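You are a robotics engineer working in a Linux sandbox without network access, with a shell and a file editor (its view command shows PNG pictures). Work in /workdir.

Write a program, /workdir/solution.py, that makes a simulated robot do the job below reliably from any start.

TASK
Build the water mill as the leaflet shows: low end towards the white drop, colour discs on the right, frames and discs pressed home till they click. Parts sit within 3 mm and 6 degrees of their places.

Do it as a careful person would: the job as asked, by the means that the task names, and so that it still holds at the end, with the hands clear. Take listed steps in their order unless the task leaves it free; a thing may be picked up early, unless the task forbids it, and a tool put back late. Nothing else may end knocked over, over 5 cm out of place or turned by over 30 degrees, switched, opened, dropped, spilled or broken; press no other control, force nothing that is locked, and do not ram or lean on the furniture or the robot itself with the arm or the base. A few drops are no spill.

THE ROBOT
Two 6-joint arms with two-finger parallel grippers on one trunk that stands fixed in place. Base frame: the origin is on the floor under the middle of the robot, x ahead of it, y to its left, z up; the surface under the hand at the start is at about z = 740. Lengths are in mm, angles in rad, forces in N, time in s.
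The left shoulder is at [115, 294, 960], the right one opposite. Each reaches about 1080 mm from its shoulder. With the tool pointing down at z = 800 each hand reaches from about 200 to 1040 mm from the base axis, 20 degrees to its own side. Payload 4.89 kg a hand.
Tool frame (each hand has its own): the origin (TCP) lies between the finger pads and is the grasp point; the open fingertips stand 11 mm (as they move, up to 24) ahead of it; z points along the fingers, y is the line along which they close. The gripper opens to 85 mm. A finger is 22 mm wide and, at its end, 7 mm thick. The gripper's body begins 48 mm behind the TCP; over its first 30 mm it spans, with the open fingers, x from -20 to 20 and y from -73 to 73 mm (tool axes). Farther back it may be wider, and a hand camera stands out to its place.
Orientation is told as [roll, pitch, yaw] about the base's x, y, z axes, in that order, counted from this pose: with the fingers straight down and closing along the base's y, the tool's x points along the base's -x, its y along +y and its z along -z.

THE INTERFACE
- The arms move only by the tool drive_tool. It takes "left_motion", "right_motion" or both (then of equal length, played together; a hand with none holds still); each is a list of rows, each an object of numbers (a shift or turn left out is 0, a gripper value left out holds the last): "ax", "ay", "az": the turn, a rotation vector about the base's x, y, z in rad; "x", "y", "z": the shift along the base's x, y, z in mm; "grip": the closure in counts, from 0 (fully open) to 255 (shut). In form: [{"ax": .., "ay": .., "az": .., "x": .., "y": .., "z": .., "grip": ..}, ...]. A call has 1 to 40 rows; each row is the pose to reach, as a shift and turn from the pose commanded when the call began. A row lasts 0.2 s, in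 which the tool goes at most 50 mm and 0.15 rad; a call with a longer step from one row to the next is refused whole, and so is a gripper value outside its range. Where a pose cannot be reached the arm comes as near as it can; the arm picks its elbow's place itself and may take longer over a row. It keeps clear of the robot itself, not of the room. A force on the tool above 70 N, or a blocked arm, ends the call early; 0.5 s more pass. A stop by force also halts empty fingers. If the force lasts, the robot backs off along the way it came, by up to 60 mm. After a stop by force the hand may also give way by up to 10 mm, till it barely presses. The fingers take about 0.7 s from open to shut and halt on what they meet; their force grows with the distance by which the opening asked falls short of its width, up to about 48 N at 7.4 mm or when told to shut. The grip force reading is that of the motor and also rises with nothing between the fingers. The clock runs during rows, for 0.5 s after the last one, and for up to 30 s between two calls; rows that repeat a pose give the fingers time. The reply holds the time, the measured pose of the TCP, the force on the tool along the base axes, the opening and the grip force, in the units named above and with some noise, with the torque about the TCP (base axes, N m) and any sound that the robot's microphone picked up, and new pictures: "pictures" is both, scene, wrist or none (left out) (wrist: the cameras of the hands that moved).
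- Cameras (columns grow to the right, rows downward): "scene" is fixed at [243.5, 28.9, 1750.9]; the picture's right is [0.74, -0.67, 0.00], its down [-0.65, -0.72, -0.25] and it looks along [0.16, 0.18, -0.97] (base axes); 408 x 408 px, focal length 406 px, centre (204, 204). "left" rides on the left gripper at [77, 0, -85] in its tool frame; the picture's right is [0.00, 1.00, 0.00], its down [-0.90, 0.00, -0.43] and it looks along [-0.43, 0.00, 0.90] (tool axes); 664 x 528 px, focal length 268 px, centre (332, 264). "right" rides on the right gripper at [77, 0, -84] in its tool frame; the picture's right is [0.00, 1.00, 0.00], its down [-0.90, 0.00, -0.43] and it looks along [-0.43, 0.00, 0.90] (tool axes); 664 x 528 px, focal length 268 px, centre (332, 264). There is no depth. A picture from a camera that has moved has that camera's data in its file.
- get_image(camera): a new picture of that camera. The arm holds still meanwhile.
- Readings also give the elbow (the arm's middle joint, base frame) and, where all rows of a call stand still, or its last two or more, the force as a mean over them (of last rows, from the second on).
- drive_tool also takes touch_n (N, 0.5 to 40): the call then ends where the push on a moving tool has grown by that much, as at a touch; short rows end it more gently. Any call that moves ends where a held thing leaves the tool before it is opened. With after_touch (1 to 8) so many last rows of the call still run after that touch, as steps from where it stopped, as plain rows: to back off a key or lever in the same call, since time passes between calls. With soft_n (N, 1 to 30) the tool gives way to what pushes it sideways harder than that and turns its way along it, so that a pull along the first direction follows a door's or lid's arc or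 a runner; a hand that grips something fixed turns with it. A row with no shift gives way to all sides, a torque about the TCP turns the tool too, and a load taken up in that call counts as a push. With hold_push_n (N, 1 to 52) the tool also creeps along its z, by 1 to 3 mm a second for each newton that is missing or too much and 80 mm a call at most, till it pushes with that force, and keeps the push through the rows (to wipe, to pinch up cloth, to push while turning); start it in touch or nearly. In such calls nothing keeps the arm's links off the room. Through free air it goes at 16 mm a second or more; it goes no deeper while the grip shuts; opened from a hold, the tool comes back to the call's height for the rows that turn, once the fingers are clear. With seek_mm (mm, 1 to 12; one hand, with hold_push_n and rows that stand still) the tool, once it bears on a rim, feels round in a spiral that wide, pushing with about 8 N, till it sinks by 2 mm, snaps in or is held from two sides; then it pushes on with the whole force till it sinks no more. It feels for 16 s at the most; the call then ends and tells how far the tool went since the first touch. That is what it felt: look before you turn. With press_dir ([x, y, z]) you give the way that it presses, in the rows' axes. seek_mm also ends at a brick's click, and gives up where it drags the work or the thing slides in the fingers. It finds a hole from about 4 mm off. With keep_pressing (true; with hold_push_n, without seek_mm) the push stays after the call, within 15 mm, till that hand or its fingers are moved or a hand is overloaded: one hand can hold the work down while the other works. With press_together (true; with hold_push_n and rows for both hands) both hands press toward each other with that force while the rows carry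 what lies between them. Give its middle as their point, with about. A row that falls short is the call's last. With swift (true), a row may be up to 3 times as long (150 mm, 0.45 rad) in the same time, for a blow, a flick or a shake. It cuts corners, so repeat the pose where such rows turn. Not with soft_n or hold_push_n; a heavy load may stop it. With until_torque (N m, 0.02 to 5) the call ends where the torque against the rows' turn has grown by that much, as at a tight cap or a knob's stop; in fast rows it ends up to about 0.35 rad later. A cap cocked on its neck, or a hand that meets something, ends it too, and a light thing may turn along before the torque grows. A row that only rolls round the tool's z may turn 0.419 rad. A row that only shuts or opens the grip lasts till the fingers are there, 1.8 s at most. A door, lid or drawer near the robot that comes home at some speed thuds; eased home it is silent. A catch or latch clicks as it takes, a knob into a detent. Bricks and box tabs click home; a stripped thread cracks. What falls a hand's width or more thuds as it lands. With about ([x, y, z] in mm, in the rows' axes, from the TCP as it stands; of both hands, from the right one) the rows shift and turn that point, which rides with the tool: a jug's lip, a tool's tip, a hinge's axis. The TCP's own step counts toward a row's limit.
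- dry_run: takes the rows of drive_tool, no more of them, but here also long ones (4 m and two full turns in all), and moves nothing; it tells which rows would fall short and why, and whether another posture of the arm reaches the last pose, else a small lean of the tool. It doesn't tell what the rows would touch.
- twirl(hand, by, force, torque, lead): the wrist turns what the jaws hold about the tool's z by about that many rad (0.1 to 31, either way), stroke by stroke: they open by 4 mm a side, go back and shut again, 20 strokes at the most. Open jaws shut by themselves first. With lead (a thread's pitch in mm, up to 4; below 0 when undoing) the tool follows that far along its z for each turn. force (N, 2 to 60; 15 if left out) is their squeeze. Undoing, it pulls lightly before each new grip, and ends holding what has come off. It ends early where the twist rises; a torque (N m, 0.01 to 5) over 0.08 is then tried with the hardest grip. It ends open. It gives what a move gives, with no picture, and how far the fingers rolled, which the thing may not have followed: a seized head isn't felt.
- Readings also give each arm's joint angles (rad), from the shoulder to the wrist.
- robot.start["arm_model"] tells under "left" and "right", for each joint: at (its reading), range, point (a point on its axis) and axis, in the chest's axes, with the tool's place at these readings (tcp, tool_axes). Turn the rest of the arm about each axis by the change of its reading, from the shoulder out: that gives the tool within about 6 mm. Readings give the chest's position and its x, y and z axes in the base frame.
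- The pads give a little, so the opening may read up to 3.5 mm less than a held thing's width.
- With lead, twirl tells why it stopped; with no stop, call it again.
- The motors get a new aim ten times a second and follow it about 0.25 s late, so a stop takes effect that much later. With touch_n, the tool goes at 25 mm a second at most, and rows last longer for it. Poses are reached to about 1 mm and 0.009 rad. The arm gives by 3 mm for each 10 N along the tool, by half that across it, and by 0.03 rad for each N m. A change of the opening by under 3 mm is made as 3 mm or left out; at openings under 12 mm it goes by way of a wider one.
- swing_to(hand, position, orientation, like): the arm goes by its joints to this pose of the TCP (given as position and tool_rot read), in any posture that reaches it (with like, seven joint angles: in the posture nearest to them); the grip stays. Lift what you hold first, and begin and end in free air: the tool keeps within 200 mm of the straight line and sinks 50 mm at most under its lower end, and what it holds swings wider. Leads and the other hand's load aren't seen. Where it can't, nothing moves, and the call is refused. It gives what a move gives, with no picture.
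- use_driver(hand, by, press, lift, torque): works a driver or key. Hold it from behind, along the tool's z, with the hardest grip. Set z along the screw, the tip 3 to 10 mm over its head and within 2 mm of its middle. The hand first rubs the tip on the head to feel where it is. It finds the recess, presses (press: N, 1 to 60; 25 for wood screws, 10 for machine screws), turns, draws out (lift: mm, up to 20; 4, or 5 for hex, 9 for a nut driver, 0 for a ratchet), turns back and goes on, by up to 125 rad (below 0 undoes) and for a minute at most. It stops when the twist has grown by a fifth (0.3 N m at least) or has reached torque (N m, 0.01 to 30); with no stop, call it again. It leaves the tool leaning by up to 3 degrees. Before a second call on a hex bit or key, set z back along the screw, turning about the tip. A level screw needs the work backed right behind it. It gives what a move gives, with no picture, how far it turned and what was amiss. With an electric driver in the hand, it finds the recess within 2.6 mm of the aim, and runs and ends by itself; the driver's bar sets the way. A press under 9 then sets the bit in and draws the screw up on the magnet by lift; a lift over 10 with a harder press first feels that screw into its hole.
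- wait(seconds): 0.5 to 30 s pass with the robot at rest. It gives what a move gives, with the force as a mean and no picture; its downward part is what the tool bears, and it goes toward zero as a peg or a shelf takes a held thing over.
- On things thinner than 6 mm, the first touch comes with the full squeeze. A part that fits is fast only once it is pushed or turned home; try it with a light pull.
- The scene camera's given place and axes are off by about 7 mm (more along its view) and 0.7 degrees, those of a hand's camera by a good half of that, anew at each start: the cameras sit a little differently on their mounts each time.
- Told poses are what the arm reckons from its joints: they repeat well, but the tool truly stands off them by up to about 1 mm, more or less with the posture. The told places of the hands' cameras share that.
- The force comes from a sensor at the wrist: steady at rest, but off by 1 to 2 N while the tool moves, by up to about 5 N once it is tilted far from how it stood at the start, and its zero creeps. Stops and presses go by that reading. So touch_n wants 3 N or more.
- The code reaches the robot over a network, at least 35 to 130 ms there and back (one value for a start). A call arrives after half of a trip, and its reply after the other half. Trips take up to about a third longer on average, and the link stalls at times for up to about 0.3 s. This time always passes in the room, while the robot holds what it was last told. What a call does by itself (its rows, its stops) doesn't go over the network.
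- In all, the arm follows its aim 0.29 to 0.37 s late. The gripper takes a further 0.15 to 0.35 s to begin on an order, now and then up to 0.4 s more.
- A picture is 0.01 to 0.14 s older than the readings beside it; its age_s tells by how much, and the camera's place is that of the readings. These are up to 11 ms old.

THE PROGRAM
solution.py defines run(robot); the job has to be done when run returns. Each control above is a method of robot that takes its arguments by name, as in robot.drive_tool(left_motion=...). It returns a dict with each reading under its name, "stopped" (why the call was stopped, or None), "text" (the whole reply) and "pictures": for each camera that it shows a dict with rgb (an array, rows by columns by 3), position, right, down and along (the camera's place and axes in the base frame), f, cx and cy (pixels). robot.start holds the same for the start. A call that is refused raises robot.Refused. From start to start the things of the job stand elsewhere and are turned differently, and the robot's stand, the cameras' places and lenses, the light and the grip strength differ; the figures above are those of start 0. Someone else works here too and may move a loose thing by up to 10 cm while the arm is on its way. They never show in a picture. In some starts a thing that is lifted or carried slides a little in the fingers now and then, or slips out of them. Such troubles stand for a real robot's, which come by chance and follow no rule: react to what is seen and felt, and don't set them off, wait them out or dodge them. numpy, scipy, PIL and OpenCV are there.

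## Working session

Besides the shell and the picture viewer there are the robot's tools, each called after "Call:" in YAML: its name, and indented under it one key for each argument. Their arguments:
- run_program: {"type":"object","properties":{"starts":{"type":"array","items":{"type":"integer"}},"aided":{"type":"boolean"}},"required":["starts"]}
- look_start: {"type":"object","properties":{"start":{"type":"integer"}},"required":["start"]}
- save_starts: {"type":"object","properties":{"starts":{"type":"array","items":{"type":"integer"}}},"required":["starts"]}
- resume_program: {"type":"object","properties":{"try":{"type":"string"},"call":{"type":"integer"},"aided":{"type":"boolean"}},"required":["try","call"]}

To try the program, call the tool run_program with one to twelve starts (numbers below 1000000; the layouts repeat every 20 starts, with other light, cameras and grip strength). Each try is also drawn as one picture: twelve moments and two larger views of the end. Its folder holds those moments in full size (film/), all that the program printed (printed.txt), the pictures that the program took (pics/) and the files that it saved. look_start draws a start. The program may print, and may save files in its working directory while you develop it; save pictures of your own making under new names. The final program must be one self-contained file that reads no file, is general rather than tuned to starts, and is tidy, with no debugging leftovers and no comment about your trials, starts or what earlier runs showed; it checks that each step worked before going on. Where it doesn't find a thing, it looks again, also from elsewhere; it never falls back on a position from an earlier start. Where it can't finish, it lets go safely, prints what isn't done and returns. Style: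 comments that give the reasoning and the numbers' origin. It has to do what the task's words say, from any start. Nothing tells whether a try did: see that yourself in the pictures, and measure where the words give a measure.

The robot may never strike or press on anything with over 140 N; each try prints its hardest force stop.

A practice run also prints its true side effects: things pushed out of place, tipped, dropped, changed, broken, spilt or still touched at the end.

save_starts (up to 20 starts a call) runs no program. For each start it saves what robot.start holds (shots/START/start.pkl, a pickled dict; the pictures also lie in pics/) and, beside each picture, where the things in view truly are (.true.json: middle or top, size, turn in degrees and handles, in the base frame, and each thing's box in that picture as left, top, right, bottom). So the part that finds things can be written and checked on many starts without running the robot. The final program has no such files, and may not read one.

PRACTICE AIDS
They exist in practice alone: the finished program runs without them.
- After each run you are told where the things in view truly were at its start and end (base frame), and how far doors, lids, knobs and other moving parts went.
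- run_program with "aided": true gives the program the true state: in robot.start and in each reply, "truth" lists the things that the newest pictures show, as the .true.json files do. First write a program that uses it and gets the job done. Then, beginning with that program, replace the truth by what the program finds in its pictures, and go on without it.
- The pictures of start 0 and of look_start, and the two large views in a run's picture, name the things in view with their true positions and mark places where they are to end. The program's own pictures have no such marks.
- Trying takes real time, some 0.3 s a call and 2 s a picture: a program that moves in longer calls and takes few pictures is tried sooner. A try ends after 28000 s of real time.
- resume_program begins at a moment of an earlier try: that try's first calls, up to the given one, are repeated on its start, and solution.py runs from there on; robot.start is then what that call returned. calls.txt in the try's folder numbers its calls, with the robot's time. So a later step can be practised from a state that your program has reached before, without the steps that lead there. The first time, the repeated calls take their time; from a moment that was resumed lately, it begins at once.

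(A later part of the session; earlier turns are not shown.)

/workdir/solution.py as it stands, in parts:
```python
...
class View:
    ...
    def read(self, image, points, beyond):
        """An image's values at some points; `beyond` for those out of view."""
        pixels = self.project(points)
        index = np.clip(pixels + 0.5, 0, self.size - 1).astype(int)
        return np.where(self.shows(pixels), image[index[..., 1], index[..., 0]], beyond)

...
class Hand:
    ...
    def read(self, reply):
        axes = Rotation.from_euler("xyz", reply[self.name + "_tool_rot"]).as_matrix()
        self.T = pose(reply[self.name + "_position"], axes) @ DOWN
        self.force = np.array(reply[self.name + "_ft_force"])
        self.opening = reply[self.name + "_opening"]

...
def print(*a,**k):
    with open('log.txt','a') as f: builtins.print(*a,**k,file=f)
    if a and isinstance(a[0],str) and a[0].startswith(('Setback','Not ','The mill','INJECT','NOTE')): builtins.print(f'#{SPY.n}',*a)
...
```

```bash
cd /workdir && python3 dev/build.py && awk 'length>120{print FILENAME": "FNR}' solution.py; python3 -m pyflakes solution.py 2>&1 | head; cat src/10_geometry.py; sed -n 110,250p src/20_shapes.py; python3 - <<'EOF'
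import re,ast,collections
s=open('/workdir/solution.py').read(); t=ast.parse(s)
names=collections.Counter(re.findall(r'[A-Za-z_]\w*',s))
print([n for n,c in names.items() if c==1 and any(isinstance(x,(ast.FunctionDef,ast.ClassDef)) and x.name==n or isinstance(x,ast.Name) and x.id==n and isinstance(x.ctx,ast.Store) or isinstance(x,ast.Attribute) and x.attr==n and isinstance(x.ctx,ast.Store) or isinstance(x,ast.arg) and x.arg==n for x in ast.walk(t))])
EOF
```

```text
python3.13: No module named pyflakes
"""Builds the toy water mill in the order of its leaflet.

Every part is found by fitting a model of its edges to the pictures of a hand
camera. A held part and the place where it goes are fitted in the same picture,
so that the errors of the camera's mount and of the arm cancel. Lengths are in
mm, angles in rad unless a name or a call says degrees, and poses are 4 x 4
matrices in the base frame.
"""
import functools
import itertools

import cv2
import numpy as np
from numpy.linalg import inv, norm
from scipy.spatial import ConvexHull, cKDTree
from scipy.spatial.transform import Rotation

UP = np.array([0.0, 0.0, 1.0])
TABLE = 740.0           # height of the table, from the robot's description
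TRAY_FLOOR = TABLE + 5  # the trays' floors are 5 mm thick


class Trouble(Exception):
    """A step did not work; the message says what was seen or felt."""


# ------------------------------------------------------------------ geometry

def unit(v):
    v = np.asarray(v, float)
    return v / np.maximum(norm(v, axis=-1, keepdims=True), 1e-12)


def pose(place=(0, 0, 0), axes=None):
    T = np.eye(4)
    T[:3, 3] = place
    if axes is not None:
        T[:3, :3] = axes
    return T


def turn(vector):
    return Rotation.from_rotvec(vector).as_matrix()


def turn_of(axes):
    return Rotation.from_matrix(axes).as_rotvec()


def shift(x=0.0, y=0.0, z=0.0):
    return pose((x, y, z))


def spun(axis, degrees):
    """The pose that turns about the axis "x", "y" or "z"."""
    return pose(axes=Rotation.from_euler(axis, degrees, degrees=True).as_matrix())


def step(x):
    """The pose made of a shift x[:3] and a rotation vector x[3:]."""
    return pose(x[:3], turn(x[3:]))


def apply(T, points):
    return np.asarray(points, float) @ T[:3, :3].T + T[:3, 3]


def gap(A, B):
    """Distance and angle between two poses."""
    return norm(A[:3, 3] - B[:3, 3]), norm(turn_of(A[:3, :3] @ B[:3, :3].T))


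def heading(T):
    """Direction of a pose's x axis on the table, in degrees."""
    return np.degrees(np.arctan2(T[1, 0], T[0, 0]))


def levelled(T):
    """The upright pose with the same place and heading."""
    return shift(*T[:3, 3]) @ spun("z", heading(T))


def box(x0, x1, y0, y1, z0, z1):
    return np.array(list(itertools.product((x0, x1), (y0, y1), (z0, z1))), float)


def prism(outline, axis, low, high):
    outline = np.asarray(outline, float)
    return np.vstack([np.insert(outline, axis, end, axis=1) for end in (low, high)])


def circle(radius, sides, centre=(0, 0)):
    """A polygon whose sides stray equally to both sides of the circle."""
    t = np.arange(sides) * 2 * np.pi / sides
    return np.c_[np.cos(t), np.sin(t)] * radius * (1 + (np.pi / sides) ** 2 / 4) + centre


def rounded(half_x, half_y, radius):
    """A rectangle with round corners."""
    corners = [(1, 1), (-1, 1), (-1, -1), (1, -1)]
    return np.array([(sx * (half_x - radius) + radius * np.cos(t),
                      sy * (half_y - radius) + radius * np.sin(t))
                     for k, (sx, sy) in enumerate(corners)
                     for t in (k + np.linspace(0, 1, 5)) * np.pi / 2])


def spread(points, count):
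    """Some of the points, as far from each other as may be."""
    chosen, distances = [], norm(points - points.mean(0), axis=1)
    for _ in range(count):
        chosen.append(points[distances.argmax()])
        distances = np.minimum(distances, norm(points - chosen[-1], axis=1))
    return np.array(chosen)


def faces(corners):
    """Planes (outward normal, offset) of the convex hull of some points."""
    return np.unique(ConvexHull(corners).equations.round(5), axis=0)


    return [corners for corners, _, _ in walls] + [box(-half_x, half_x, -half_y, half_y, 0, floor - 1.5)]


# The sizes below were measured on the parts, by fitting these models to close
# pictures from several sides. The mill's axes are the basin's: x runs from the
# white drop to the high end, so "right", seen from the drop, is -y.
SLOT_X, SLOT_Y = 12.0, 52.0         # middles of the two slots
BASIN_FLOOR, SLOT_FLOOR, SLOT_TOP = 3.0, 8.0, 25.0
DROP_X = -88.0                      # middle of the white drop
FRAME_TOP = 160.0
NOTCHES = [(-52.0, 62.6, 85.0), (18.0, 138.0, FRAME_TOP)]   # x, floor, top; lower one first
RACK_Y = (-28.5, 28.5)
PIN_X, PIN_TOP = 55.0, 174.0
WHEEL_RADIUS, WHEEL_HALF = 38.0, 22.4
AXLE_RADIUS, LONG_END, SHORT_END = 5.0, -78.0, 60.0
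DISC_RADIUS, DISC_THICK, DISC_BORE = 24.0, 16.0, 13.0
HOLE_X, COLLAR_X, COLLAR_TOP = 35.0, -25.0, 55.7            # in the bridge
HOPPER_TOP, HOPPER_NECK = 72.0, 17.4
STRAINER_SEAT, TAB_TOP = 56.0, 36.0                         # in the hopper; of the strainer


def basin_shape():
    pieces = [(prism(rounded(113, 98, 23), 2, 0, BASIN_FLOOR), "blue", None)]
    for y in (-SLOT_Y, SLOT_Y):
        pieces += well((SLOT_X, y), (80.8, 11.6), (75.5, 6.4), BASIN_FLOOR, SLOT_TOP, "blue")
    drop = np.vstack([circle(9.2, 16, (-90, 0)), [(-70.3, 0)]])
    pieces.append((prism(drop, 2, BASIN_FLOOR + 0.1, BASIN_FLOOR + 0.4), "white", 0))
    outer, inner = rounded(115, 100, 25), rounded(113, 98, 23)
    pieces += ring(outer, inner, 19, 21, "blue", 0.5) + ring(outer, inner, BASIN_FLOOR, 19, "blue", None)
    blocks = [box(SLOT_X - 81, SLOT_X + 81, y - 12, y + 12, 0, SLOT_TOP) for y in (-SLOT_Y, SLOT_Y)]
    return Shape("basin", pieces, "blue", blocks + pan(115, 100, 8, BASIN_FLOOR, 21))


def frame_pieces():
    """Origin in the middle of the foot, low end at -x; cut into upright strips."""
    (low_x, low_floor, low), (high_x, high_floor, top) = NOTCHES
    half, bevel = 5.7, 3.6
    a, b, c, d = low_x - half, low_x + half, high_x - half, high_x + half
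    strips = [[(-75, low - 4), (-71, low), (a - bevel, low), (a, low - bevel)],
              [(a, low_floor), (b, low_floor)],
              [(b, low - bevel), (b + bevel, low), (-30, low)],
              [(-30, low), (-14, 110)],
              [(-14, top - 2.5), (-11.5, top), (c - bevel, top), (c, top - bevel)],
              [(c, high_floor), (d, high_floor)],
              [(d, top - bevel), (d + bevel, top), (72.5, top), (75, top - 2.5)]]
    pieces = [(prism([(s[0][0], 0), *s, (s[-1][0], 0)], 1, -6, 6), "green", 0.8) for s in strips]
    return pieces + [(prism(circle(3.8, 16, (PIN_X, 0)), 2, top - 1, PIN_TOP), "green", 1.5)]


def wheel_shape():
    """Origin in the middle, the axle along y with its long end at -y."""
    plate, inner = circle(WHEEL_RADIUS, 48), WHEEL_HALF - 3.2
    hub, axle = prism(circle(8, 24), 1, -45, 45), prism(circle(AXLE_RADIUS, 24), 1, LONG_END, SHORT_END)
    pieces = [(prism(plate, 1, -WHEEL_HALF, -inner), "red", 0.5),
              (prism(plate, 1, inner, WHEEL_HALF), "red", 0.5),
              (prism(circle(WHEEL_RADIUS - 4, 16), 1, 0.5 - inner, inner - 0.5), "red", None),
              (hub, "red", 0.5), (axle, "white", 0.8)]
    blocks = [prism(circle(WHEEL_RADIUS, 12), 1, -WHEEL_HALF, WHEEL_HALF),
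              box(-8, 8, LONG_END, SHORT_END, -8, 8)]
    return Shape("wheel", pieces, "red", blocks, spacing=2.0, axis=1)


def disc_shape():
    """Origin in the middle of the back, the coloured face towards +z."""
    pieces = [(prism(circle(DISC_RADIUS, 48), 2, 0, DISC_THICK), "white", 0.8),
              (prism(circle(22, 48), 2, DISC_THICK + 0.2, DISC_THICK + 0.3), "pie", 0)]
    return Shape("disc", pieces, "pie", [prism(circle(DISC_RADIUS, 24), 2, 0, DISC_THICK)], axis=2)


def bridge_shape():
    """Origin between the soles of the rails, the deck towards -x."""
    pieces = [(box(-47, 7, -62, 62, 35.5, 41.5), "yellow", 0.3)]
    for y in (-SLOT_Y, SLOT_Y):
        pieces.append((box(-37, 47, y - 10, y + 10, 0, 18), "yellow", 0.4))
        pieces.append((prism([(-37, 18), (28, 18), (7, 35.5), (-37, 35.5)], 1, y - 5, y + 5), "yellow", None))
    pieces += well((COLLAR_X, 0), (17, 17), (10.7, 10.7), 41.5, COLLAR_TOP, "yellow")
    return Shape("bridge", pieces, "yellow", spacing=2.0)


def hopper_shape():
    """Origin at the end of the spout, the long side along y. Its inner edges show poorly."""
    rim, skin, inner = (rounded(28 - depth, 50 - depth, 5 - depth) for depth in (0, 0.3, 2))
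    funnel = np.vstack([np.insert(rim, 2, 54, axis=1), np.insert(rounded(11.5, 10.6, 1), 2, HOPPER_NECK, axis=1)])
    pieces = ring(rim, skin, 54, HOPPER_TOP, "orange", 1) + ring(skin, inner, 54, HOPPER_TOP, "orange", None)
    spout = box(-10, 10, -10, 10, 0, HOPPER_NECK)
    pieces += [(funnel, "orange", 0), (spout, "orange", None)]
    walls = [corners for corners, _, _ in well((0, 0), (28, 50), (26, 48), 54, HOPPER_TOP, "orange")]
    return Shape("hopper", pieces, "orange", walls + [funnel, spout], spacing=2.0)


def strainer_shape():
    """Origin under the middle of the plate, the long side along y."""
    plate, tab = prism(rounded(24.5, 46.5, 4), 2, 0, 4), box(-13, 13, -7, 7, 4, TAB_TOP)
    holes = [(prism(circle(2, 8, centre), 2, 4.16, 4.2), "hole", 0)
             for centre in itertools.product((-15, -5, 5, 15), (-38, -27, -16, 16, 27, 38))]
    return Shape("strainer", [(plate, "white", 0.3), (tab, "white", None)] + holes, "white", [plate, tab], spacing=2.0)


def tray_shape():
    outer, inner = rounded(150, 128, 12), rounded(145, 123, 7)
    pieces = ring(outer, inner, 0, 18, "wood", 1.5) + [(prism(inner, 2, 0, 5), "wood", None)]
    return Shape("tray", pieces, "wood", pan(155, 132, 10, 5, 19), spacing=6.0)


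BASIN, TRAY, FRAME = basin_shape(), tray_shape(), Shape("frame", frame_pieces(), "green")
WHEEL, DISC, BRIDGE = wheel_shape(), disc_shape(), bridge_shape()
HOPPER, STRAINER = hopper_shape(), strainer_shape()

# The wooden stands on the trays, each in the axes of what it holds.
RACK = Shape("rack", [(box(-84, 84, -49, 49, -4, 16), "wood", None)])
CHOCKS = Shape("chocks", [(box(-24, 24, -30, 30, -42, -33), "wood", None)])
SOCKET = Shape("socket", [(box(-20, 20, -20, 20, -3, 16), "wood", None)])
# In the rack one frame hides the other, so they are sought as one.
FRAME_PAIR = Shape("frames", [(corners + [0, y, 0], *rest) for y in RACK_Y for corners, *rest in frame_pieces()]
                   + [(RACK.corners, "wood", None)], "green")


class Thing:
    """A shape at a pose T.

    `level` tells that it stands as it was laid out, `fast` that it has clicked home.
    """

    def __init__(self, shape, T, level=True):
        self.shape, self.T, self.level, self.fast = shape, T, level, False

    @property
    def place(self):
        return self.T[:3, 3]

    @property
    def middle(self):
        return apply(self.T, self.shape.middle)

    def blocks(self):
        back = inv(self.T)
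        return [planes @ back for planes in self.shape.blocks]


[]
```

Call:
run_program:
  starts: [106,107,108,109,110,111,112,113,114,115,116,117]

```text
start 106: the program ran to its end; ended at 451 s after 266 calls; force stops 0; side effects: none; picture: runs/059_start106/film.png
truly, at the start (base frame, mm): mill basin middle [750.0, 197.0, 753.0], turned -95.0 degrees; paddle wheel middle [895.0, -72.0, 787.0], turned 97.0 degrees; paddle wheel middle [795.0, -79.0, 787.0], turned 97.0 degrees; yellow bridge middle [779.0, 394.0, 773.0], turned 1.0 degrees; orange hopper middle [693.0, -12.0, 784.0], turned -86.0 degrees; hopper strainer middle [704.0, -142.0, 763.0], turned -83.0 degrees; side frame middle [778.0, 550.0, 836.0], turned -89.0 degrees; colour disc middle [637.0, 510.0, 753.0], turned -64.0 degrees; side frame middle [779.0, 493.0, 836.0], turned -89.0 degrees; colour disc middle [639.0, 410.0, 753.0], turned -39.0 degrees; frame tray middle [733.0, 457.0, 752.0], turned -89.0 degrees; wheel tray middle [803.0, -70.0, 753.0], turned -86.0 degrees
truly, at the end (base frame, mm): mill basin middle [753.0, 196.0, 753.0], turned -94.0 degrees; paddle wheel middle [782.0, 185.0, 891.0], turned 176.0 degrees; paddle wheel middle [712.0, 191.0, 816.0], turned -4.0 degrees; yellow bridge middle [785.0, 194.0, 936.0], turned -94.0 degrees; orange hopper middle [761.0, 196.0, 982.0], turned 86.0 degrees; hopper strainer middle [762.0, 195.0, 1020.0], turned -94.0 degrees; side frame middle [769.0, 247.0, 835.0], turned -94.0 degrees; colour disc middle [777.0, 121.0, 891.0], turned 176.0 degrees; side frame middle [761.0, 143.0, 835.0], turned -94.0 degrees; colour disc middle [707.0, 126.0, 816.0], turned 176.0 degrees
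truly, parts that move: mini oven door turns from 0 (shut) to 88 (open) degrees: -0 at the start, -0 to -0 on the way, -0 at the end
The mill is built.

start 107: the program ran to its end; ended at 428 s after 259 calls; force stops 0; side effects: none; picture: runs/059_start107/film.png
truly, at the start (base frame, mm): mill basin middle [490.0, 226.0, 753.0], turned -88.0 degrees; paddle wheel middle [538.0, -74.0, 787.0], turned 89.0 degrees; paddle wheel middle [438.0, -67.0, 787.0], turned 89.0 degrees; yellow bridge middle [528.0, 423.0, 773.0], turned -1.0 degrees; orange hopper middle [347.0, 12.0, 784.0], turned -94.0 degrees; hopper strainer middle [339.0, -118.0, 763.0], turned -91.0 degrees; side frame middle [532.0, 579.0, 836.0], turned -91.0 degrees; colour disc middle [390.0, 544.0, 753.0], turned -66.0 degrees; side frame middle [531.0, 522.0, 836.0], turned -91.0 degrees; colour disc middle [388.0, 444.0, 753.0], turned -41.0 degrees; frame tray middle [484.0, 487.0, 752.0], turned -91.0 degrees; wheel tray middle [447.0, -60.0, 753.0], turned -94.0 degrees; water mill leaflet middle [822.0, 122.0, 873.0], turned -90.0 degrees
truly, at the end (base frame, mm): mill basin middle [493.0, 226.0, 753.0], turned -88.0 degrees; paddle wheel middle [523.0, 220.0, 891.0], turned -178.0 degrees; paddle wheel middle [453.0, 217.0, 816.0], turned 3.0 degrees; yellow bridge middle [526.0, 228.0, 936.0], turned -88.0 degrees; orange hopper middle [501.0, 228.0, 982.0], turned -88.0 degrees; hopper strainer middle [502.0, 228.0, 1020.0], turned -88.0 degrees; side frame middle [503.0, 279.0, 835.0], turned -88.0 degrees; colour disc middle [526.0, 155.0, 891.0], turned 2.0 degrees; side frame middle [507.0, 175.0, 835.0], turned -88.0 degrees; colour disc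 middle [456.0, 152.0, 816.0], turned -177.0 degrees; mini oven door middle [527.0, -511.0, 1053.0], turned to -0.0 degrees (shut 0.0, open 88.0); frame tray middle [484.0, 487.0, 752.0], turned -91.0 degrees
truly, parts that move: mini oven door turns from 0 (shut) to 88 (open) degrees: -0 at the start, -0 to -0 on the way, -0 at the end
The mill is built.

start 108: the program ran to its end; ended at 430 s after 266 calls; force stops 0; side effects: none; picture: runs/059_start108/film.png
truly, at the start (base frame, mm): mill basin middle [450.0, 143.0, 753.0], turned -87.0 degrees; paddle wheel middle [566.0, -122.0, 787.0], turned 96.0 degrees; paddle wheel middle [466.0, -127.0, 787.0], turned 96.0 degrees; yellow bridge middle [564.0, 346.0, 773.0], turned 1.0 degrees; orange hopper middle [365.0, -59.0, 784.0], turned -87.0 degrees; hopper strainer middle [374.0, -189.0, 763.0], turned -84.0 degrees; side frame middle [564.0, 502.0, 836.0], turned -89.0 degrees; colour disc middle [422.0, 463.0, 753.0], turned -64.0 degrees; side frame middle [565.0, 445.0, 836.0], turned -89.0 degrees; colour disc middle [424.0, 363.0, 753.0], turned -39.0 degrees; water mill leaflet middle [801.0, 109.0, 873.0], turned -88.0 degrees; frame tray middle [518.0, 409.0, 752.0], turned -89.0 degrees; wheel tray middle [473.0, -119.0, 753.0], turned -87.0 degrees
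truly, at the end (base frame, mm): mill basin middle [452.0, 142.0, 753.0], turned -87.0 degrees; paddle wheel middle [482.0, 136.0, 891.0], turned -177.0 degrees; paddle wheel middle [412.0, 133.0, 816.0], turned 4.0 degrees; yellow bridge middle [484.0, 145.0, 936.0], turned -87.0 degrees; orange hopper middle [460.0, 144.0, 982.0], turned 93.0 degrees; hopper strainer middle [461.0, 144.0, 1020.0], turned -87.0 degrees; side frame middle [461.0, 195.0, 835.0], turned -87.0 degrees; colour disc middle [486.0, 72.0, 891.0], turned -177.0 degrees; side frame middle [467.0, 91.0, 835.0], turned -87.0 degrees; colour disc middle [416.0, 68.0, 816.0], turned -176.0 degrees; mini oven door middle [527.0, -561.0, 1053.0], turned to -0.0 degrees (shut 0.0, open 88.0); frame tray middle [518.0, 409.0, 752.0], turned -89.0 degrees
truly, parts that move: mini oven door turns from 0 (shut) to 88 (open) degrees: -0 at the start, -0 to -0 on the way, -0 at the end
The mill is built.

start 109: the program ran to its end; ended at 446 s after 265 calls; force stops 0; side effects: none; picture: runs/059_start109/film.png
truly, at the start (base frame, mm): mill basin middle [526.0, 151.0, 753.0], turned -91.0 degrees; paddle wheel middle [586.0, -109.0, 787.0], turned 95.0 degrees; paddle wheel middle [486.0, -112.0, 787.0], turned 95.0 degrees; yellow bridge middle [566.0, 369.0, 773.0], turned 4.0 degrees; orange hopper middle [387.0, -42.0, 784.0], turned -88.0 degrees; hopper strainer middle [392.0, -172.0, 763.0], turned -85.0 degrees; side frame middle [556.0, 525.0, 836.0], turned -86.0 degrees; colour disc middle [417.0, 477.0, 753.0], turned -61.0 degrees; side frame middle [560.0, 468.0, 836.0], turned -86.0 degrees; colour disc middle [425.0, 377.0, 753.0], turned -36.0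 degrees; frame tray middle [516.0, 429.0, 752.0], turned -86.0 degrees; wheel tray middle [493.0, -104.0, 753.0], turned -88.0 degrees; water mill leaflet middle [864.0, 171.0, 873.0], turned -94.0 degrees
truly, at the end (base frame, mm): mill basin middle [529.0, 156.0, 753.0], turned -91.0 degrees; paddle wheel middle [558.0, 147.0, 891.0], turned 179.0 degrees; paddle wheel middle [489.0, 148.0, 816.0], turned 179.0 degrees; yellow bridge middle [562.0, 155.0, 936.0], turned -91.0 degrees; orange hopper middle [537.0, 156.0, 982.0], turned -91.0 degrees; hopper strainer middle [538.0, 156.0, 1020.0], turned -91.0 degrees; side frame middle [542.0, 208.0, 835.0], turned -91.0 degrees; colour disc middle [558.0, 82.0, 891.0], turned 179.0 degrees; side frame middle [540.0, 104.0, 835.0], turned -91.0 degrees; colour disc middle [488.0, 83.0, 816.0], turned 179.0 degrees; mini oven door middle [577.0, -561.0, 1053.0], turned to -0.0 degrees (shut 0.0, open 88.0); frame tray middle [516.0, 429.0, 752.0], turned -86.0 degrees
truly, parts that move: mini oven door turns from 0 (shut) to 88 (open) degrees: -0 at the start, -0 to -0 on the way, -0 at the end
The mill is built.

start 110: the program ran to its end; ended at 472 s after 288 calls; force stops 0; side effects: none; picture: runs/059_start110/film.png
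truly, at the start (base frame, mm): mill basin middle [604.0, 153.0, 753.0], turned -88.0 degrees; paddle wheel middle [677.0, -124.0, 787.0], turned 89.0 degrees; paddle wheel middle [577.0, -116.0, 787.0], turned 89.0 degrees; yellow bridge middle [635.0, 351.0, 773.0], turned 0.0 degrees; orange hopper middle [486.0, -36.0, 784.0], turned -94.0 degrees; hopper strainer middle [478.0, -166.0, 763.0], turned -91.0 degrees; side frame middle [636.0, 507.0, 836.0], turned -90.0 degrees; colour disc middle [494.0, 469.0, 753.0], turned -65.0 degrees; side frame middle [636.0, 450.0, 836.0], turned -90.0 degrees; colour disc middle [495.0, 369.0, 753.0], turned -40.0 degrees; wheel tray middle [585.0, -109.0, 753.0], turned -94.0 degrees; frame tray middle [590.0, 414.0, 752.0], turned -90.0 degrees; water mill leaflet middle [956.0, 58.0, 873.0], turned -86.0 degrees
truly, at the end (base frame, mm): mill basin middle [607.0, 153.0, 753.0], turned -89.0 degrees; paddle wheel middle [637.0, 146.0, 891.0], turned -178.0 degrees; paddle wheel middle [567.0, 144.0, 816.0], turned 2.0 degrees; yellow bridge middle [640.0, 154.0, 936.0], turned -89.0 degrees; orange hopper middle [615.0, 154.0, 982.0], turned -89.0 degrees; hopper strainer middle [616.0, 153.0, 1020.0], turned -89.0 degrees; side frame middle [618.0, 205.0, 835.0], turned -89.0 degrees; colour disc middle [639.0, 82.0, 891.0], turned -178.0 degrees; side frame middle [621.0, 101.0, 835.0], turned -89.0 degrees; colour disc middle [569.0, 80.0, 816.0], turned -178.0 degrees; mini oven door middle [677.0, -561.0, 1053.0], turned to -0.0 degrees (shut 0.0, open 88.0)
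truly, parts that move: mini oven door turns from 0 (shut) to 88 (open) degrees: -0 at the start, -0 to -0 on the way, -0 at the end
Setback: the frame has left the fingers.
The mill is built.

start 111: the program ran to its end; ended at 499 s after 295 calls; force stops 0; side effects: none; picture: runs/059_start111/film.png
truly, at the start (base frame, mm): mill basin middle [616.0, 354.0, 753.0], turned -89.0 degrees; paddle wheel middle [747.0, 70.0, 787.0], turned 88.0 degrees; paddle wheel middle [647.0, 81.0, 787.0], turned 88.0 degrees; yellow bridge middle [621.0, 555.0, 773.0], turned -2.0 degrees; orange hopper middle [558.0, 163.0, 784.0], turned -96.0 degrees; hopper strainer middle [547.0, 34.0, 763.0], turned -93.0 degrees; side frame middle [627.0, 710.0, 836.0], turned -92.0 degrees; colour disc middle [484.0, 677.0, 753.0], turned -67.0 degrees; side frame middle [626.0, 653.0, 836.0], turned -92.0 degrees; colour disc middle [482.0, 577.0, 753.0], turned -42.0 degrees; frame tray middle [578.0, 620.0, 752.0], turned -92.0 degrees; wheel tray middle [656.0, 88.0, 753.0], turned -96.0 degrees
truly, at the end (base frame, mm): mill basin middle [618.0, 353.0, 753.0], turned -88.0 degrees; paddle wheel middle [648.0, 346.0, 891.0], turned -178.0 degrees; paddle wheel middle [578.0, 343.0, 816.0], turned 2.0 degrees; yellow bridge middle [651.0, 354.0, 936.0], turned -88.0 degrees; orange hopper middle [626.0, 354.0, 982.0], turned -88.0 degrees; hopper strainer middle [627.0, 353.0, 1020.0], turned -88.0 degrees; side frame middle [628.0, 405.0, 835.0], turned -88.0 degrees; colour disc middle [650.0, 281.0, 891.0], turned -178.0 degrees; side frame middle [632.0, 302.0, 835.0], turned -88.0 degrees; colour disc middle [580.0, 279.0, 816.0],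 turned -178.0 degrees; mini oven door middle [677.0, -361.0, 1053.0], turned to -0.0 degrees (shut 0.0, open 88.0)
truly, parts that move: mini oven door turns from 0 (shut) to 88 (open) degrees: -0 at the start, -0 to -0 on the way, -0 at the end
Setback: the bridge has left the fingers.
The mill is built.

start 112: the program ran to its end; ended at 494 s after 288 calls; force stops 0; side effects: none; picture: runs/059_start112/film.png
truly, at the start (base frame, mm): mill basin middle [560.0, 207.0, 753.0], turned -94.0 degrees; paddle wheel middle [583.0, -75.0, 787.0], turned 96.0 degrees; paddle wheel middle [483.0, -80.0, 787.0], turned 96.0 degrees; yellow bridge middle [582.0, 426.0, 773.0], turned 1.0 degrees; orange hopper middle [382.0, -12.0, 784.0], turned -87.0 degrees; hopper strainer middle [391.0, -142.0, 763.0], turned -84.0 degrees; side frame middle [581.0, 582.0, 836.0], turned -89.0 degrees; colour disc middle [439.0, 542.0, 753.0], turned -64.0 degrees; side frame middle [582.0, 525.0, 836.0], turned -89.0 degrees; colour disc middle [441.0, 442.0, 753.0], turned -39.0 degrees; frame tray middle [535.0, 489.0, 752.0], turned -89.0 degrees; wheel tray middle [490.0, -72.0, 753.0], turned -87.0 degrees; water mill leaflet middle [842.0, 141.0, 873.0], turned -100.0 degrees
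truly, at the end (base frame, mm): mill basin middle [564.0, 206.0, 753.0], turned -94.0 degrees; paddle wheel middle [593.0, 196.0, 891.0], turned -4.0 degrees; paddle wheel middle [524.0, 201.0, 816.0], turned 176.0 degrees; yellow bridge middle [596.0, 205.0, 936.0], turned -94.0 degrees; orange hopper middle [572.0, 207.0, 982.0], turned 86.0 degrees; hopper strainer middle [572.0, 207.0, 1020.0], turned -94.0 degrees; side frame middle [579.0, 257.0, 835.0], turned -94.0 degrees; colour disc middle [588.0, 132.0, 891.0], turned 176.0 degrees; side frame middle [572.0, 154.0, 835.0], turned -94.0 degrees; colour disc middle [519.0, 137.0, 816.0], turned 176.0 degrees; mini oven door middle [577.0, -511.0, 1053.0], turned to -0.0 degrees (shut 0.0, open 88.0)
truly, parts that move: mini oven door turns from 0 (shut) to 88 (open) degrees: -0 at the start, -0 to -0 on the way, -0 at the end
Setback: the frame has left the fingers.
The mill is built.

start 113: the program ran to its end; ended at 489 s after 288 calls; force stops 0; side effects: none; picture: runs/059_start113/film.png
truly, at the start (base frame, mm): mill basin middle [638.0, 358.0, 753.0], turned -83.0 degrees; paddle wheel middle [695.0, 87.0, 787.0], turned 94.0 degrees; paddle wheel middle [595.0, 86.0, 787.0], turned 94.0 degrees; yellow bridge middle [638.0, 576.0, 773.0], turned 0.0 degrees; orange hopper middle [497.0, 158.0, 784.0], turned -89.0 degrees; hopper strainer middle [501.0, 28.0, 763.0], turned -86.0 degrees; side frame middle [639.0, 732.0, 836.0], turned -90.0 degrees; colour disc middle [497.0, 694.0, 753.0], turned -65.0 degrees; side frame middle [639.0, 675.0, 836.0], turned -90.0 degrees; colour disc middle [498.0, 594.0, 753.0], turned -40.0 degrees; frame tray middle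 [593.0, 640.0, 752.0], turned -90.0 degrees; wheel tray middle [603.0, 94.0, 753.0], turned -89.0 degrees
truly, at the end (base frame, mm): mill basin middle [640.0, 359.0, 753.0], turned -82.0 degrees; paddle wheel middle [671.0, 356.0, 891.0], turned -173.0 degrees; paddle wheel middle [602.0, 347.0, 816.0], turned -173.0 degrees; yellow bridge middle [673.0, 364.0, 936.0], turned -83.0 degrees; orange hopper middle [648.0, 362.0, 982.0], turned -83.0 degrees; hopper strainer middle [649.0, 362.0, 1020.0], turned -83.0 degrees; side frame middle [645.0, 413.0, 835.0], turned -82.0 degrees; colour disc middle [679.0, 292.0, 891.0], turned -173.0 degrees; side frame middle [659.0, 309.0, 835.0], turned -82.0 degrees; colour disc middle [610.0, 283.0, 816.0], turned -173.0 degrees; mini oven door middle [677.0, -361.0, 1053.0], turned to -0.0 degrees (shut 0.0, open 88.0)
truly, parts that move: mini oven door turns from 0 (shut) to 88 (open) degrees: -0 at the start, -0 to -0 on the way, -0 at the end
Setback: the strainer is not where it was.
The mill is built.

start 114: the program ran to its end; ended at 457 s after 263 calls; force stops 0; side effects: none; picture: runs/059_start114/film.png
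truly, at the start (base frame, mm): mill basin middle [735.0, 357.0, 753.0], turned -93.0 degrees; paddle wheel middle [769.0, 92.0, 787.0], turned 95.0 degrees; paddle wheel middle [669.0, 90.0, 787.0], turned 95.0 degrees; yellow bridge middle [751.0, 548.0, 773.0], turned -1.0 degrees; orange hopper middle [570.0, 161.0, 784.0], turned -89.0 degrees; hopper strainer middle [575.0, 31.0, 763.0], turned -86.0 degrees; side frame middle [755.0, 704.0, 836.0], turned -91.0 degrees; colour disc middle [612.0, 669.0, 753.0], turned -66.0 degrees; side frame middle [754.0, 647.0, 836.0], turned -91.0 degrees; colour disc middle [611.0, 569.0, 753.0], turned -41.0 degrees; wheel tray middle [676.0, 98.0, 753.0], turned -89.0 degrees; frame tray middle [707.0, 613.0, 752.0], turned -91.0 degrees
truly, at the end (base frame, mm): mill basin middle [737.0, 358.0, 753.0], turned -92.0 degrees; paddle wheel middle [766.0, 350.0, 891.0], turned -2.0 degrees; paddle wheel middle [696.0, 352.0, 816.0], turned -2.0 degrees; yellow bridge middle [770.0, 358.0, 936.0], turned -92.0 degrees; orange hopper middle [745.0, 359.0, 982.0], turned -92.0 degrees; hopper strainer middle [746.0, 359.0, 1020.0], turned -92.0 degrees; side frame middle [751.0, 410.0, 835.0], turned -92.0 degrees; colour disc middle [764.0, 285.0, 891.0], turned 178.0 degrees; side frame middle [747.0, 306.0, 835.0], turned -92.0 degrees; colour disc middle [694.0, 287.0, 816.0], turned 178.0 degrees
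truly, parts that move: mini oven door turns from 0 (shut) to 88 (open) degrees: -0 at the start, -0 to -0 on the way, -0 at the end
The mill is built.

start 115: the program ran to its end; ended at 465 s after 262 calls; force stops 0; side effects: none; picture: runs/059_start115/film.png
truly, at the start (base frame, mm): mill basin middle [686.0, 301.0, 753.0], turned -83.0 degrees; paddle wheel middle [714.0, 22.0, 787.0], turned 94.0 degrees; paddle wheel middle [614.0, 21.0, 787.0], turned 94.0 degrees; yellow bridge middle [716.0, 510.0, 773.0], turned 4.0 degrees; orange hopper middle [516.0, 93.0, 784.0], turned -89.0 degrees; hopper strainer middle [520.0, -37.0, 763.0], turned -86.0 degrees; side frame middle [708.0, 666.0, 836.0], turned -86.0 degrees; colour disc middle [569.0, 620.0, 753.0], turned -61.0 degrees; side frame middle [712.0, 609.0, 836.0], turned -86.0 degrees; colour disc middle [575.0, 521.0, 753.0], turned -36.0 degrees; wheel tray middle [622.0, 29.0, 753.0], turned -89.0 degrees; frame tray middle [667.0, 571.0, 752.0], turned -86.0 degrees; mini oven door middle [727.0, -411.0, 1053.0], turned to -0.0 degrees (shut 0.0, open 88.0)
truly, at the end (base frame, mm): mill basin middle [689.0, 301.0, 753.0], turned -83.0 degrees; paddle wheel middle [720.0, 298.0, 891.0], turned -173.0 degrees; paddle wheel middle [650.0, 289.0, 816.0], turned -173.0 degrees; yellow bridge middle [722.0, 306.0, 936.0], turned -83.0 degrees; orange hopper middle [697.0, 304.0, 982.0], turned 97.0 degrees; hopper strainer middle [698.0, 304.0, 1020.0], turned -83.0 degrees; side frame middle [695.0, 354.0, 835.0], turned -83.0 degrees; colour disc middle [728.0, 234.0, 891.0], turned -173.0 degrees; side frame middle [708.0, 251.0, 835.0], turned -83.0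 degrees; colour disc middle [658.0, 225.0, 816.0], turned -173.0 degrees; mini oven door middle [727.0, -411.0, 1053.0], turned to -0.0 degrees (shut 0.0, open 88.0)
truly, parts that move: mini oven door turns from 0 (shut) to 88 (open) degrees: -0 at the start, -0 to -0 on the way, -0 at the end
The mill is built.

start 116: the program ran to its end; ended at 485 s after 287 calls; force stops 0; side effects: none; picture: runs/059_start116/film.png
truly, at the start (base frame, mm): mill basin middle [555.0, 205.0, 753.0], turned -87.0 degrees; paddle wheel middle [658.0, -64.0, 787.0], turned 98.0 degrees; paddle wheel middle [558.0, -71.0, 787.0], turned 98.0 degrees; yellow bridge middle [608.0, 406.0, 773.0], turned -1.0 degrees; orange hopper middle [456.0, -6.0, 784.0], turned -86.0 degrees; hopper strainer middle [467.0, -135.0, 763.0], turned -83.0 degrees; side frame middle [611.0, 562.0, 836.0], turned -91.0 degrees; colour disc middle [469.0, 527.0, 753.0], turned -66.0 degrees; side frame middle [611.0, 505.0, 836.0], turned -91.0 degrees; colour disc middle [468.0, 427.0, 753.0], turned -41.0 degrees; frame tray middle [563.0, 471.0, 752.0], turned -91.0 degrees; wheel tray middle [565.0, -63.0, 753.0], turned -86.0 degrees
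truly, at the end (base frame, mm): mill basin middle [559.0, 205.0, 753.0], turned -87.0 degrees; paddle wheel middle [589.0, 199.0, 891.0], turned 3.0 degrees; paddle wheel middle [519.0, 196.0, 816.0], turned -178.0 degrees; yellow bridge middle [592.0, 207.0, 936.0], turned -88.0 degrees; orange hopper middle [567.0, 206.0, 982.0], turned -88.0 degrees; hopper strainer middle [568.0, 206.0, 1020.0], turned -88.0 degrees; side frame middle [569.0, 257.0, 835.0], turned -87.0 degrees; colour disc middle [592.0, 134.0, 891.0], turned -177.0 degrees; side frame middle [574.0, 153.0, 835.0], turned -87.0 degrees; colour disc middle [522.0, 131.0, 816.0], turned -178.0 degrees; mini oven door middle [627.0, -511.0, 1053.0], turned to -0.0 degrees (shut 0.0, open 88.0)
truly, parts that move: mini oven door turns from 0 (shut) to 88 (open) degrees: -0 at the start, -0 to -0 on the way, -0 at the end
Setback: the frame has left the fingers.
The mill is built.

start 117: the program ran to its end; ended at 440 s after 263 calls; force stops 0; side effects: none; picture: runs/059_start117/film.png
truly, at the start (base frame, mm): mill basin middle [418.0, 255.0, 753.0], turned -90.0 degrees; paddle wheel middle [503.0, -18.0, 787.0], turned 90.0 degrees; paddle wheel middle [404.0, -12.0, 787.0], turned 90.0 degrees; yellow bridge middle [456.0, 465.0, 773.0], turned 7.0 degrees; orange hopper middle [311.0, 66.0, 784.0], turned -93.0 degrees; hopper strainer middle [305.0, -64.0, 763.0], turned -90.0 degrees; side frame middle [440.0, 620.0, 836.0], turned -83.0 degrees; colour disc middle [303.0, 567.0, 753.0], turned -58.0 degrees; side frame middle [447.0, 564.0, 836.0], turned -83.0 degrees; colour disc middle [315.0, 468.0, 753.0], turned -33.0 degrees; frame tray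 middle [404.0, 524.0, 752.0], turned -83.0 degrees; wheel tray middle [412.0, -5.0, 753.0], turned -93.0 degrees; water mill leaflet middle [724.0, 327.0, 873.0], turned -84.0 degrees
truly, at the end (base frame, mm): mill basin middle [422.0, 256.0, 753.0], turned -90.0 degrees; paddle wheel middle [452.0, 248.0, 891.0], turned 180.0 degrees; paddle wheel middle [382.0, 249.0, 816.0], turned -180.0 degrees; yellow bridge middle [455.0, 256.0, 936.0], turned -91.0 degrees; orange hopper middle [430.0, 257.0, 982.0], turned -91.0 degrees; hopper strainer middle [431.0, 257.0, 1020.0], turned -91.0 degrees; side frame middle [434.0, 308.0, 835.0], turned -91.0 degrees; colour disc middle [452.0, 184.0, 891.0], turned 180.0 degrees; side frame middle [434.0, 204.0, 835.0], turned -90.0 degrees; colour disc middle [382.0, 184.0, 816.0], turned 0.0 degrees; mini oven door middle [477.0, -461.0, 1053.0], turned to -0.0 degrees (shut 0.0, open 88.0); frame tray middle [404.0, 524.0, 752.0], turned -83.0 degrees; top drawer middle [526.0, -521.0, 787.0], slid to 0.0 (shut 0.0, open 475.0)
truly, parts that move: top drawer slides from 0 (shut) to 475 (open) mm: 0 at the start, 0 to 0 on the way, 0 at the end; mini oven door turns from 0 (shut) to 88 (open) degrees: -0 at the start, -0 to -0 on the way, -0 at the end
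The mill is built.
```

```bash
cd /workdir && cp solution.py /tmp/solution_v59.py && ls runs/059_start110 runs/059_start110/film && cat runs/059_start110/printed.txt && grep -n "left the tool" runs/059_start11[0126]/calls.txt | cut -c1-200; head -c 1500 runs/059_start110/calls.txt
```

```text
runs/059_start110:
calls.txt
film
film.png
pics
printed.txt
solution.py

runs/059_start110/film:
00_0s.png
01_27s.png
02_56s.png
03_74s.png
04_101s.png
05_130s.png
06_164s.png
07_211s.png
08_262s.png
09_311s.png
10_385s.png
11_472s.png
Setback: the frame has left the fingers.
The mill is built.
1 0.6 s dry_run
2 3.5 s drive_tool
3 3.8 s dry_run
4 5.9 s drive_tool
5 5.9 s get_image
6 6.7 s dry_run
7 8.6 s drive_tool
8 8.6 s get_image
9 8.8 s dry_run
10 11.9 s drive_tool
11 11.9 s get_image
12 12.2 s dry_run
13 14.3 s drive_tool
14 14.3 s get_image
15 20.3 s dry_run
16 22.2 s drive_tool
17 26.9 s drive_tool
18 28.4 s drive_tool
19 28.4 s get_image
20 29.7 s drive_tool
21 32.0 s drive_tool
22 33.9 s drive_tool
23 35.2 s drive_tool
24 35.4 s dry_run
25 39.2 s drive_tool
26 41.2 s drive_tool
27 41.3 s get_image
28 41.6 s dry_run
29 43.5 s drive_tool
30 43.6 s get_image
31 43.8 s dry_run
32 47.9 s drive_tool
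33 48.0 s get_image
34 48.9 s dry_run
35 52.6 s drive_tool
36 52.6 s get_image
37 52.8 s dry_run
38 56.5 s drive_tool
39 56.5 s get_image
40 56.7 s dry_run
41 58.8 s drive_tool
42 58.9 s get_image
43 61.9 s dry_run
44 63.8 s drive_tool
45 68.5 s drive_tool
46 70.8 s drive_tool
47 70.8 s get_image
48 72.0 s drive_tool
49 74.1 s drive_tool
50 75.7 s drive_tool
51 77.4 s drive_tool
52 77.9 s dry_run
53 82.2 s drive_tool
54 82.2 s get_image
55 83.5 s drive_tool
56 83.5 s get_image
57 84.8 s drive_tool
58 89.1 s drive_tool
59 89.1 s get_image
60 91.1 s drive_tool
61 92.8 s drive_tool
62 92.8 s get_image
63 93.2 s dry_run
64 95.3 s drive_tool
65 97.6 s drive_tool
66 100.6 s drive_tool
67 102.7 s drive_tool
68 104.8 s drive_tool
69 106.9 s drive_tool
70 109.0 s drive_tool
71 111.1 s drive_tool
72 112.4 s drive_tool
73 114.3 s drive_tool
74 114.4 s get_image
75 114.8 s dry_ru
```

View /workdir/runs/059_start111/film.png

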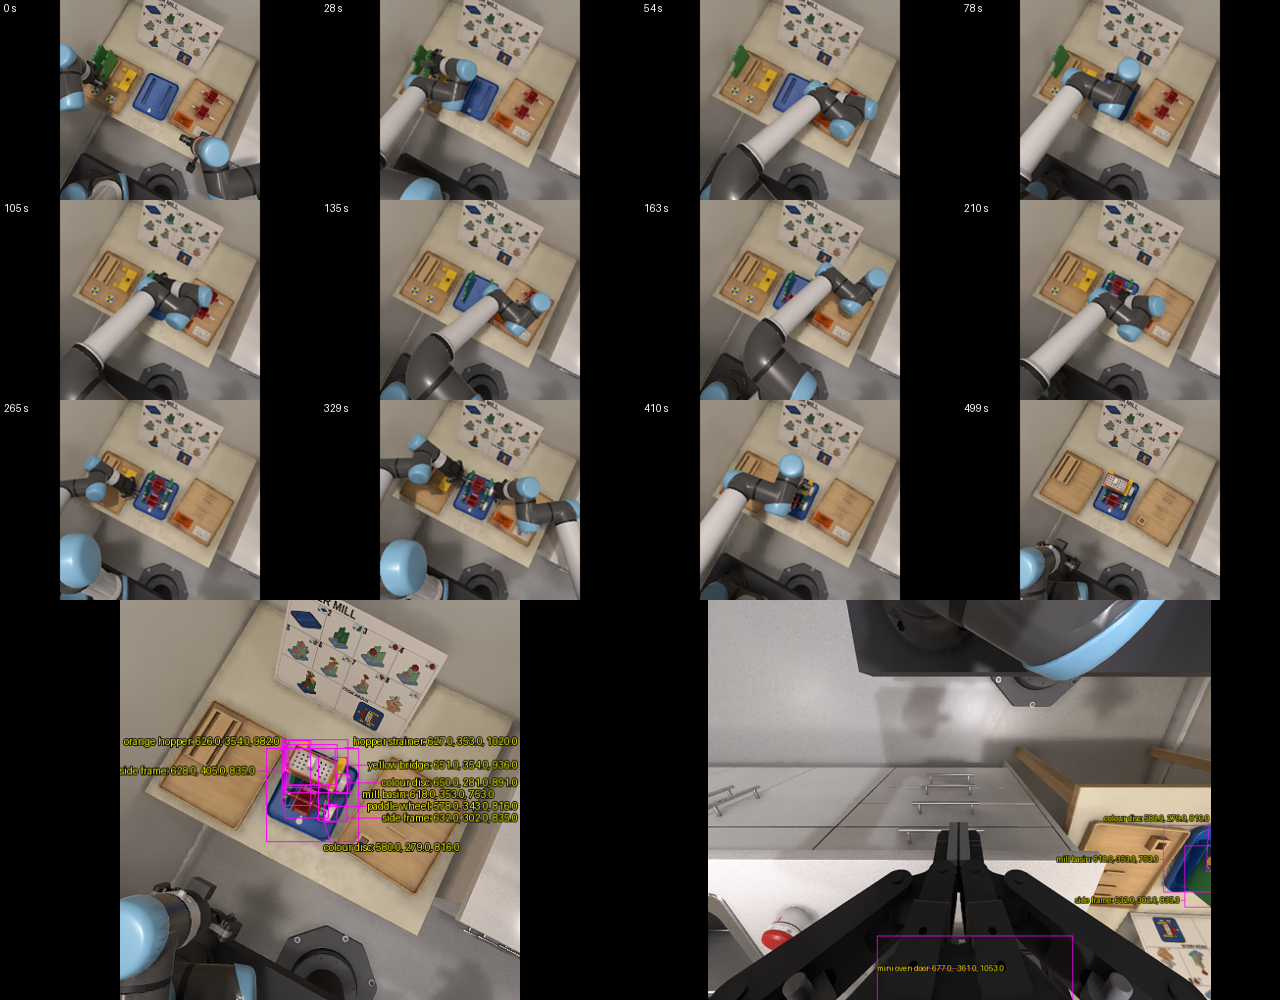

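```bash
cd /workdir && cat > dev/chk.py <<'EOF'
import sys,numpy as np
# rows: basin, upper wheel, lower wheel, bridge, hopper, strainer, left frame, upper disc, right frame, lower disc (x y z turn)
GOAL=np.array([(30,-7.5,138),(-40,-7.5,63),(33,0,183),(8,0,229),(8,0,267),(12,52,82),(30,-72,138),(12,-52,82),(-40,-72,63)])
for line in sys.stdin:
    n,*v=line.split(); a=np.array(v,float).reshape(10,4); h=np.radians(a[0,3]+90); R=np.array([[np.cos(h),np.sin(h),0],[-np.sin(h),np.cos(h),0],[0,0,1]])
    d=(a[1:,:3]-a[0,:3])@R.T-GOAL; t=(a[1:,3]-a[0,3]+45)%90-45
    print(n,'worst mm',np.linalg.norm(d,axis=1).max().round(1),'worst deg',np.abs(t).max(),np.linalg.norm(d,axis=1).round(1))
EOF
python3 dev/chk.py <<'EOF'
106 753 196 753 -94 782 185 891 176 712 191 816 -4 785 194 936 -94 761 196 982 86 762 195 1020 -94 769 247 835 -94 777 121 891 176 761 143 835 -94 707 126 816 176
107 493 226 753 -88 523 220 891 -178 453 217 816 3 526 228 936 -88 501 228 982 -88 502 228 1020 -88 503 279 835 -88 526 155 891 2 507 175 835 -88 456 152 816 -177
108 452 142 753 -87 482 136 891 -177 412 133 816 4 484 145 936 -87 460 144 982 93 461 144 1020 -87 461 195 835 -87 486 72 891 -177 467 91 835 -87 416 68 816 -176
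109 529 156 753 -91 558 147 891 179 489 148 816 179 562 155 936 -91 537 156 982 -91 538 156 1020 -91 542 208 835 -91 558 82 891 179 540 104 835 -91 488 83 816 179
110 607 153 753 -89 637 146 891 -178 567 144 816 2 640 154 936 -89 615 154 982 -89 616 153 1020 -89 618 205 835 -89 639 82 891 -178 621 101 835 -89 569 80 816 -178
111 618 353 753 -88 648 346 891 -178 578 343 816 2 651 354 936 -88 626 354 982 -88 627 353 1020 -88 628 405 835 -88 650 281 891 -178 632 302 835 -88 580 279 816 -178
112 564 206 753 -94 593 196 891 -4 524 201 816 176 596 205 936 -94 572 207 982 86 572 207 1020 -94 579 257 835 -94 588 132 891 176 572 154 835 -94 519 137 816 176
113 640 359 753 -82 671 356 891 -173 602 347 816 -173 673 364 936 -83 648 362 982 -83 649 362 1020 -83 645 413 835 -82 679 292 891 -173 659 309 835 -82 610 283 816 -173
114 737 358 753 -92 766 350 891 -2 696 352 816 -2 770 358 936 -92 745 359 982 -92 746 359 1020 -92 751 410 835 -92 764 285 891 178 747 306 835 -92 694 287 816 178
115 689 301 753 -83 720 298 891 -173 650 289 816 -173 722 306 936 -83 697 304 982 97 698 304 1020 -83 695 354 835 -83 728 234 891 -173 708 251 835 -83 658 225 816 -173
116 559 205 753 -87 589 199 891 3 519 196 816 -178 592 207 936 -88 567 206 982 -88 568 206 1020 -88 569 257 835 -87 592 134 891 -177 574 153 835 -87 522 131 816 -178
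117 422 256 753 -90 452 248 891 180 382 249 816 -180 455 256 936 -91 430 257 982 -91 431 257 1020 -91 434 308 835 -91 452 184 891 180 434 204 835 -90 382 184 816 0
EOF
```

```text
106 worst mm 1.5 worst deg 0.0 [1.5 0.7 1.  0.6 1.1 0.4 1.4 0.4 1.4]
107 worst mm 2.0 worst deg 1.0 [0.5 0.3 0.8 1.7 2.  0.6 0.5 0.6 0.8]
108 worst mm 1.9 worst deg 1.0 [0.4 0.7 1.6 1.6 1.9 0.5 0.4 0.4 0.2]
109 worst mm 1.7 worst deg 0.0 [1.3 1.2 0.4 0.1 1.  0.2 1.5 0.2 1.7]
110 worst mm 1.1 worst deg 1.0 [0.1 0.8 0.4 0.9 1.  0.2 0.9 1.1 0.8]
111 worst mm 1.2 worst deg 0.0 [0.6 1.1 0.2 0.7 1.  0.4 1.2 0.6 0.8]
112 worst mm 1.6 worst deg 0.0 [0.6 0.5 1.6 1.6 1.6 0.6 0.9 0.8 0.1]
113 worst mm 2.2 worst deg 1.0 [0.4 1.1 0.5 1.9 2.2 0.9 0.7 0.2 1. ]
114 worst mm 1.6 worst deg 0.0 [0.9 0.8 1.2 1.3 1.6 0.5 0.5 0.4 0.7]
115 worst mm 2.3 worst deg 0.0 [0.8 0.4 1.  2.  2.3 0.4 0.9 0.8 0.3]
116 worst mm 1.2 worst deg 1.0 [0.4 0.7 0.3 0.6 1.2 0.9 1.  0.8 0.8]
117 worst mm 1.4 worst deg 1.0 [0.5 0.5 0.  1.  1.4 0.  0.  0.  0. ]
```

```bash
cd /workdir && cat > /tmp/d59.txt <<'EOF'
106 753 196 753 -94 782 185 891 176 712 191 816 -4 785 194 936 -94 761 196 982 86 762 195 1020 -94 769 247 835 -94 777 121 891 176 761 143 835 -94 707 126 816 176
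107 493 226 753 -88 523 220 891 -178 453 217 816 3 526 228 936 -88 501 228 982 -88 502 228 1020 -88 503 279 835 -88 526 155 891 2 507 175 835 -88 456 152 816 -177
108 452 142 753 -87 482 136 891 -177 412 133 816 4 484 145 936 -87 460 144 982 93 461 144 1020 -87 461 195 835 -87 486 72 891 -177 467 91 835 -87 416 68 816 -176
109 529 156 753 -91 558 147 891 179 489 148 816 179 562 155 936 -91 537 156 982 -91 538 156 1020 -91 542 208 835 -91 558 82 891 179 540 104 835 -91 488 83 816 179
110 607 153 753 -89 637 146 891 -178 567 144 816 2 640 154 936 -89 615 154 982 -89 616 153 1020 -89 618 205 835 -89 639 82 891 -178 621 101 835 -89 569 80 816 -178
111 618 353 753 -88 648 346 891 -178 578 343 816 2 651 354 936 -88 626 354 982 -88 627 353 1020 -88 628 405 835 -88 650 281 891 -178 632 302 835 -88 580 279 816 -178
112 564 206 753 -94 593 196 891 -4 524 201 816 176 596 205 936 -94 572 207 982 86 572 207 1020 -94 579 257 835 -94 588 132 891 176 572 154 835 -94 519 137 816 176
113 640 359 753 -82 671 356 891 -173 602 347 816 -173 673 364 936 -83 648 362 982 -83 649 362 1020 -83 645 413 835 -82 679 292 891 -173 659 309 835 -82 610 283 816 -173
114 737 358 753 -92 766 350 891 -2 696 352 816 -2 770 358 936 -92 745 359 982 -92 746 359 1020 -92 751 410 835 -92 764 285 891 178 747 306 835 -92 694 287 816 178
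115 689 301 753 -83 720 298 891 -173 650 289 816 -173 722 306 936 -83 697 304 982 97 698 304 1020 -83 695 354 835 -83 728 234 891 -173 708 251 835 -83 658 225 816 -173
116 559 205 753 -87 589 199 891 3 519 196 816 -178 592 207 936 -88 567 206 982 -88 568 206 1020 -88 569 257 835 -87 592 134 891 -177 574 153 835 -87 522 131 816 -178
117 422 256 753 -90 452 248 891 180 382 249 816 -180 455 256 936 -91 430 257 982 -91 431 257 1020 -91 434 308 835 -91 452 184 891 180 434 204 835 -90 382 184 816 0
EOF
python3 - <<'EOF'
import numpy as np
np.set_printoptions(precision=1,suppress=True,linewidth=200)
D=[]
for line in open('/tmp/d59.txt'):
    n,*v=line.split(); a=np.array(v,float).reshape(10,4); h=np.radians(a[0,3]+90); R=np.array([[np.cos(h),np.sin(h),0],[-np.sin(h),np.cos(h),0],[0,0,1]])
    D.append((a[1:,:3]-a[0,:3])@R.T)
D=np.array(D)
for k,n in enumerate('uw lw bridge hopper strainer lf ud rf ld'.split()): print(n,D[:,k].mean(0).round(2),D[:,k].std(0).round(2))
print(D[:,2:5,1].T)
EOF
cat shots/3/*left*.true.json 2>/dev/null | head -c 900; ls shots/3 shots/3/pics
```

```text
uw [ 29.8  -7.7 138. ] [0.3 0.6 0. ]
lw [-40.1  -7.6  63. ] [0.4 0.7 0. ]
bridge [ 32.8   0.5 183. ] [0.5 0.6 0. ]
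hopper [  8.1   1.1 229. ] [0.1 0.6 0. ]
strainer [  9.    0.9 267. ] [0.3 0.8 0. ]
lf [12.1 52.1 82. ] [0.3 0.4 0. ]
ud [ 29.9 -72.2 138. ] [0.6 0.7 0. ]
rf [ 12.1 -51.9  82. ] [0.4 0.4 0. ]
ld [-40.1 -72.3  63. ] [0.5 0.7 0. ]
[[ 0.2  0.8  1.3 -0.4  0.4 -0.2  1.2  0.4  1.2  0.9  0.3  0. ]
 [ 0.6  1.7  1.6  0.1  0.9  0.7  1.6  1.9  1.3  2.   0.6  1. ]
 [-0.4  1.7  1.5  0.2 -0.2 -0.3  1.6  1.7  1.3  1.9  0.5  1. ]]
shots/3:
pics
start.pkl

shots/3/pics:
000_left.json
000_left.png
000_left.true.json
000_right.json
000_right.png
000_right.true.json
000_scene.json
000_scene.png
000_scene.true.json
```

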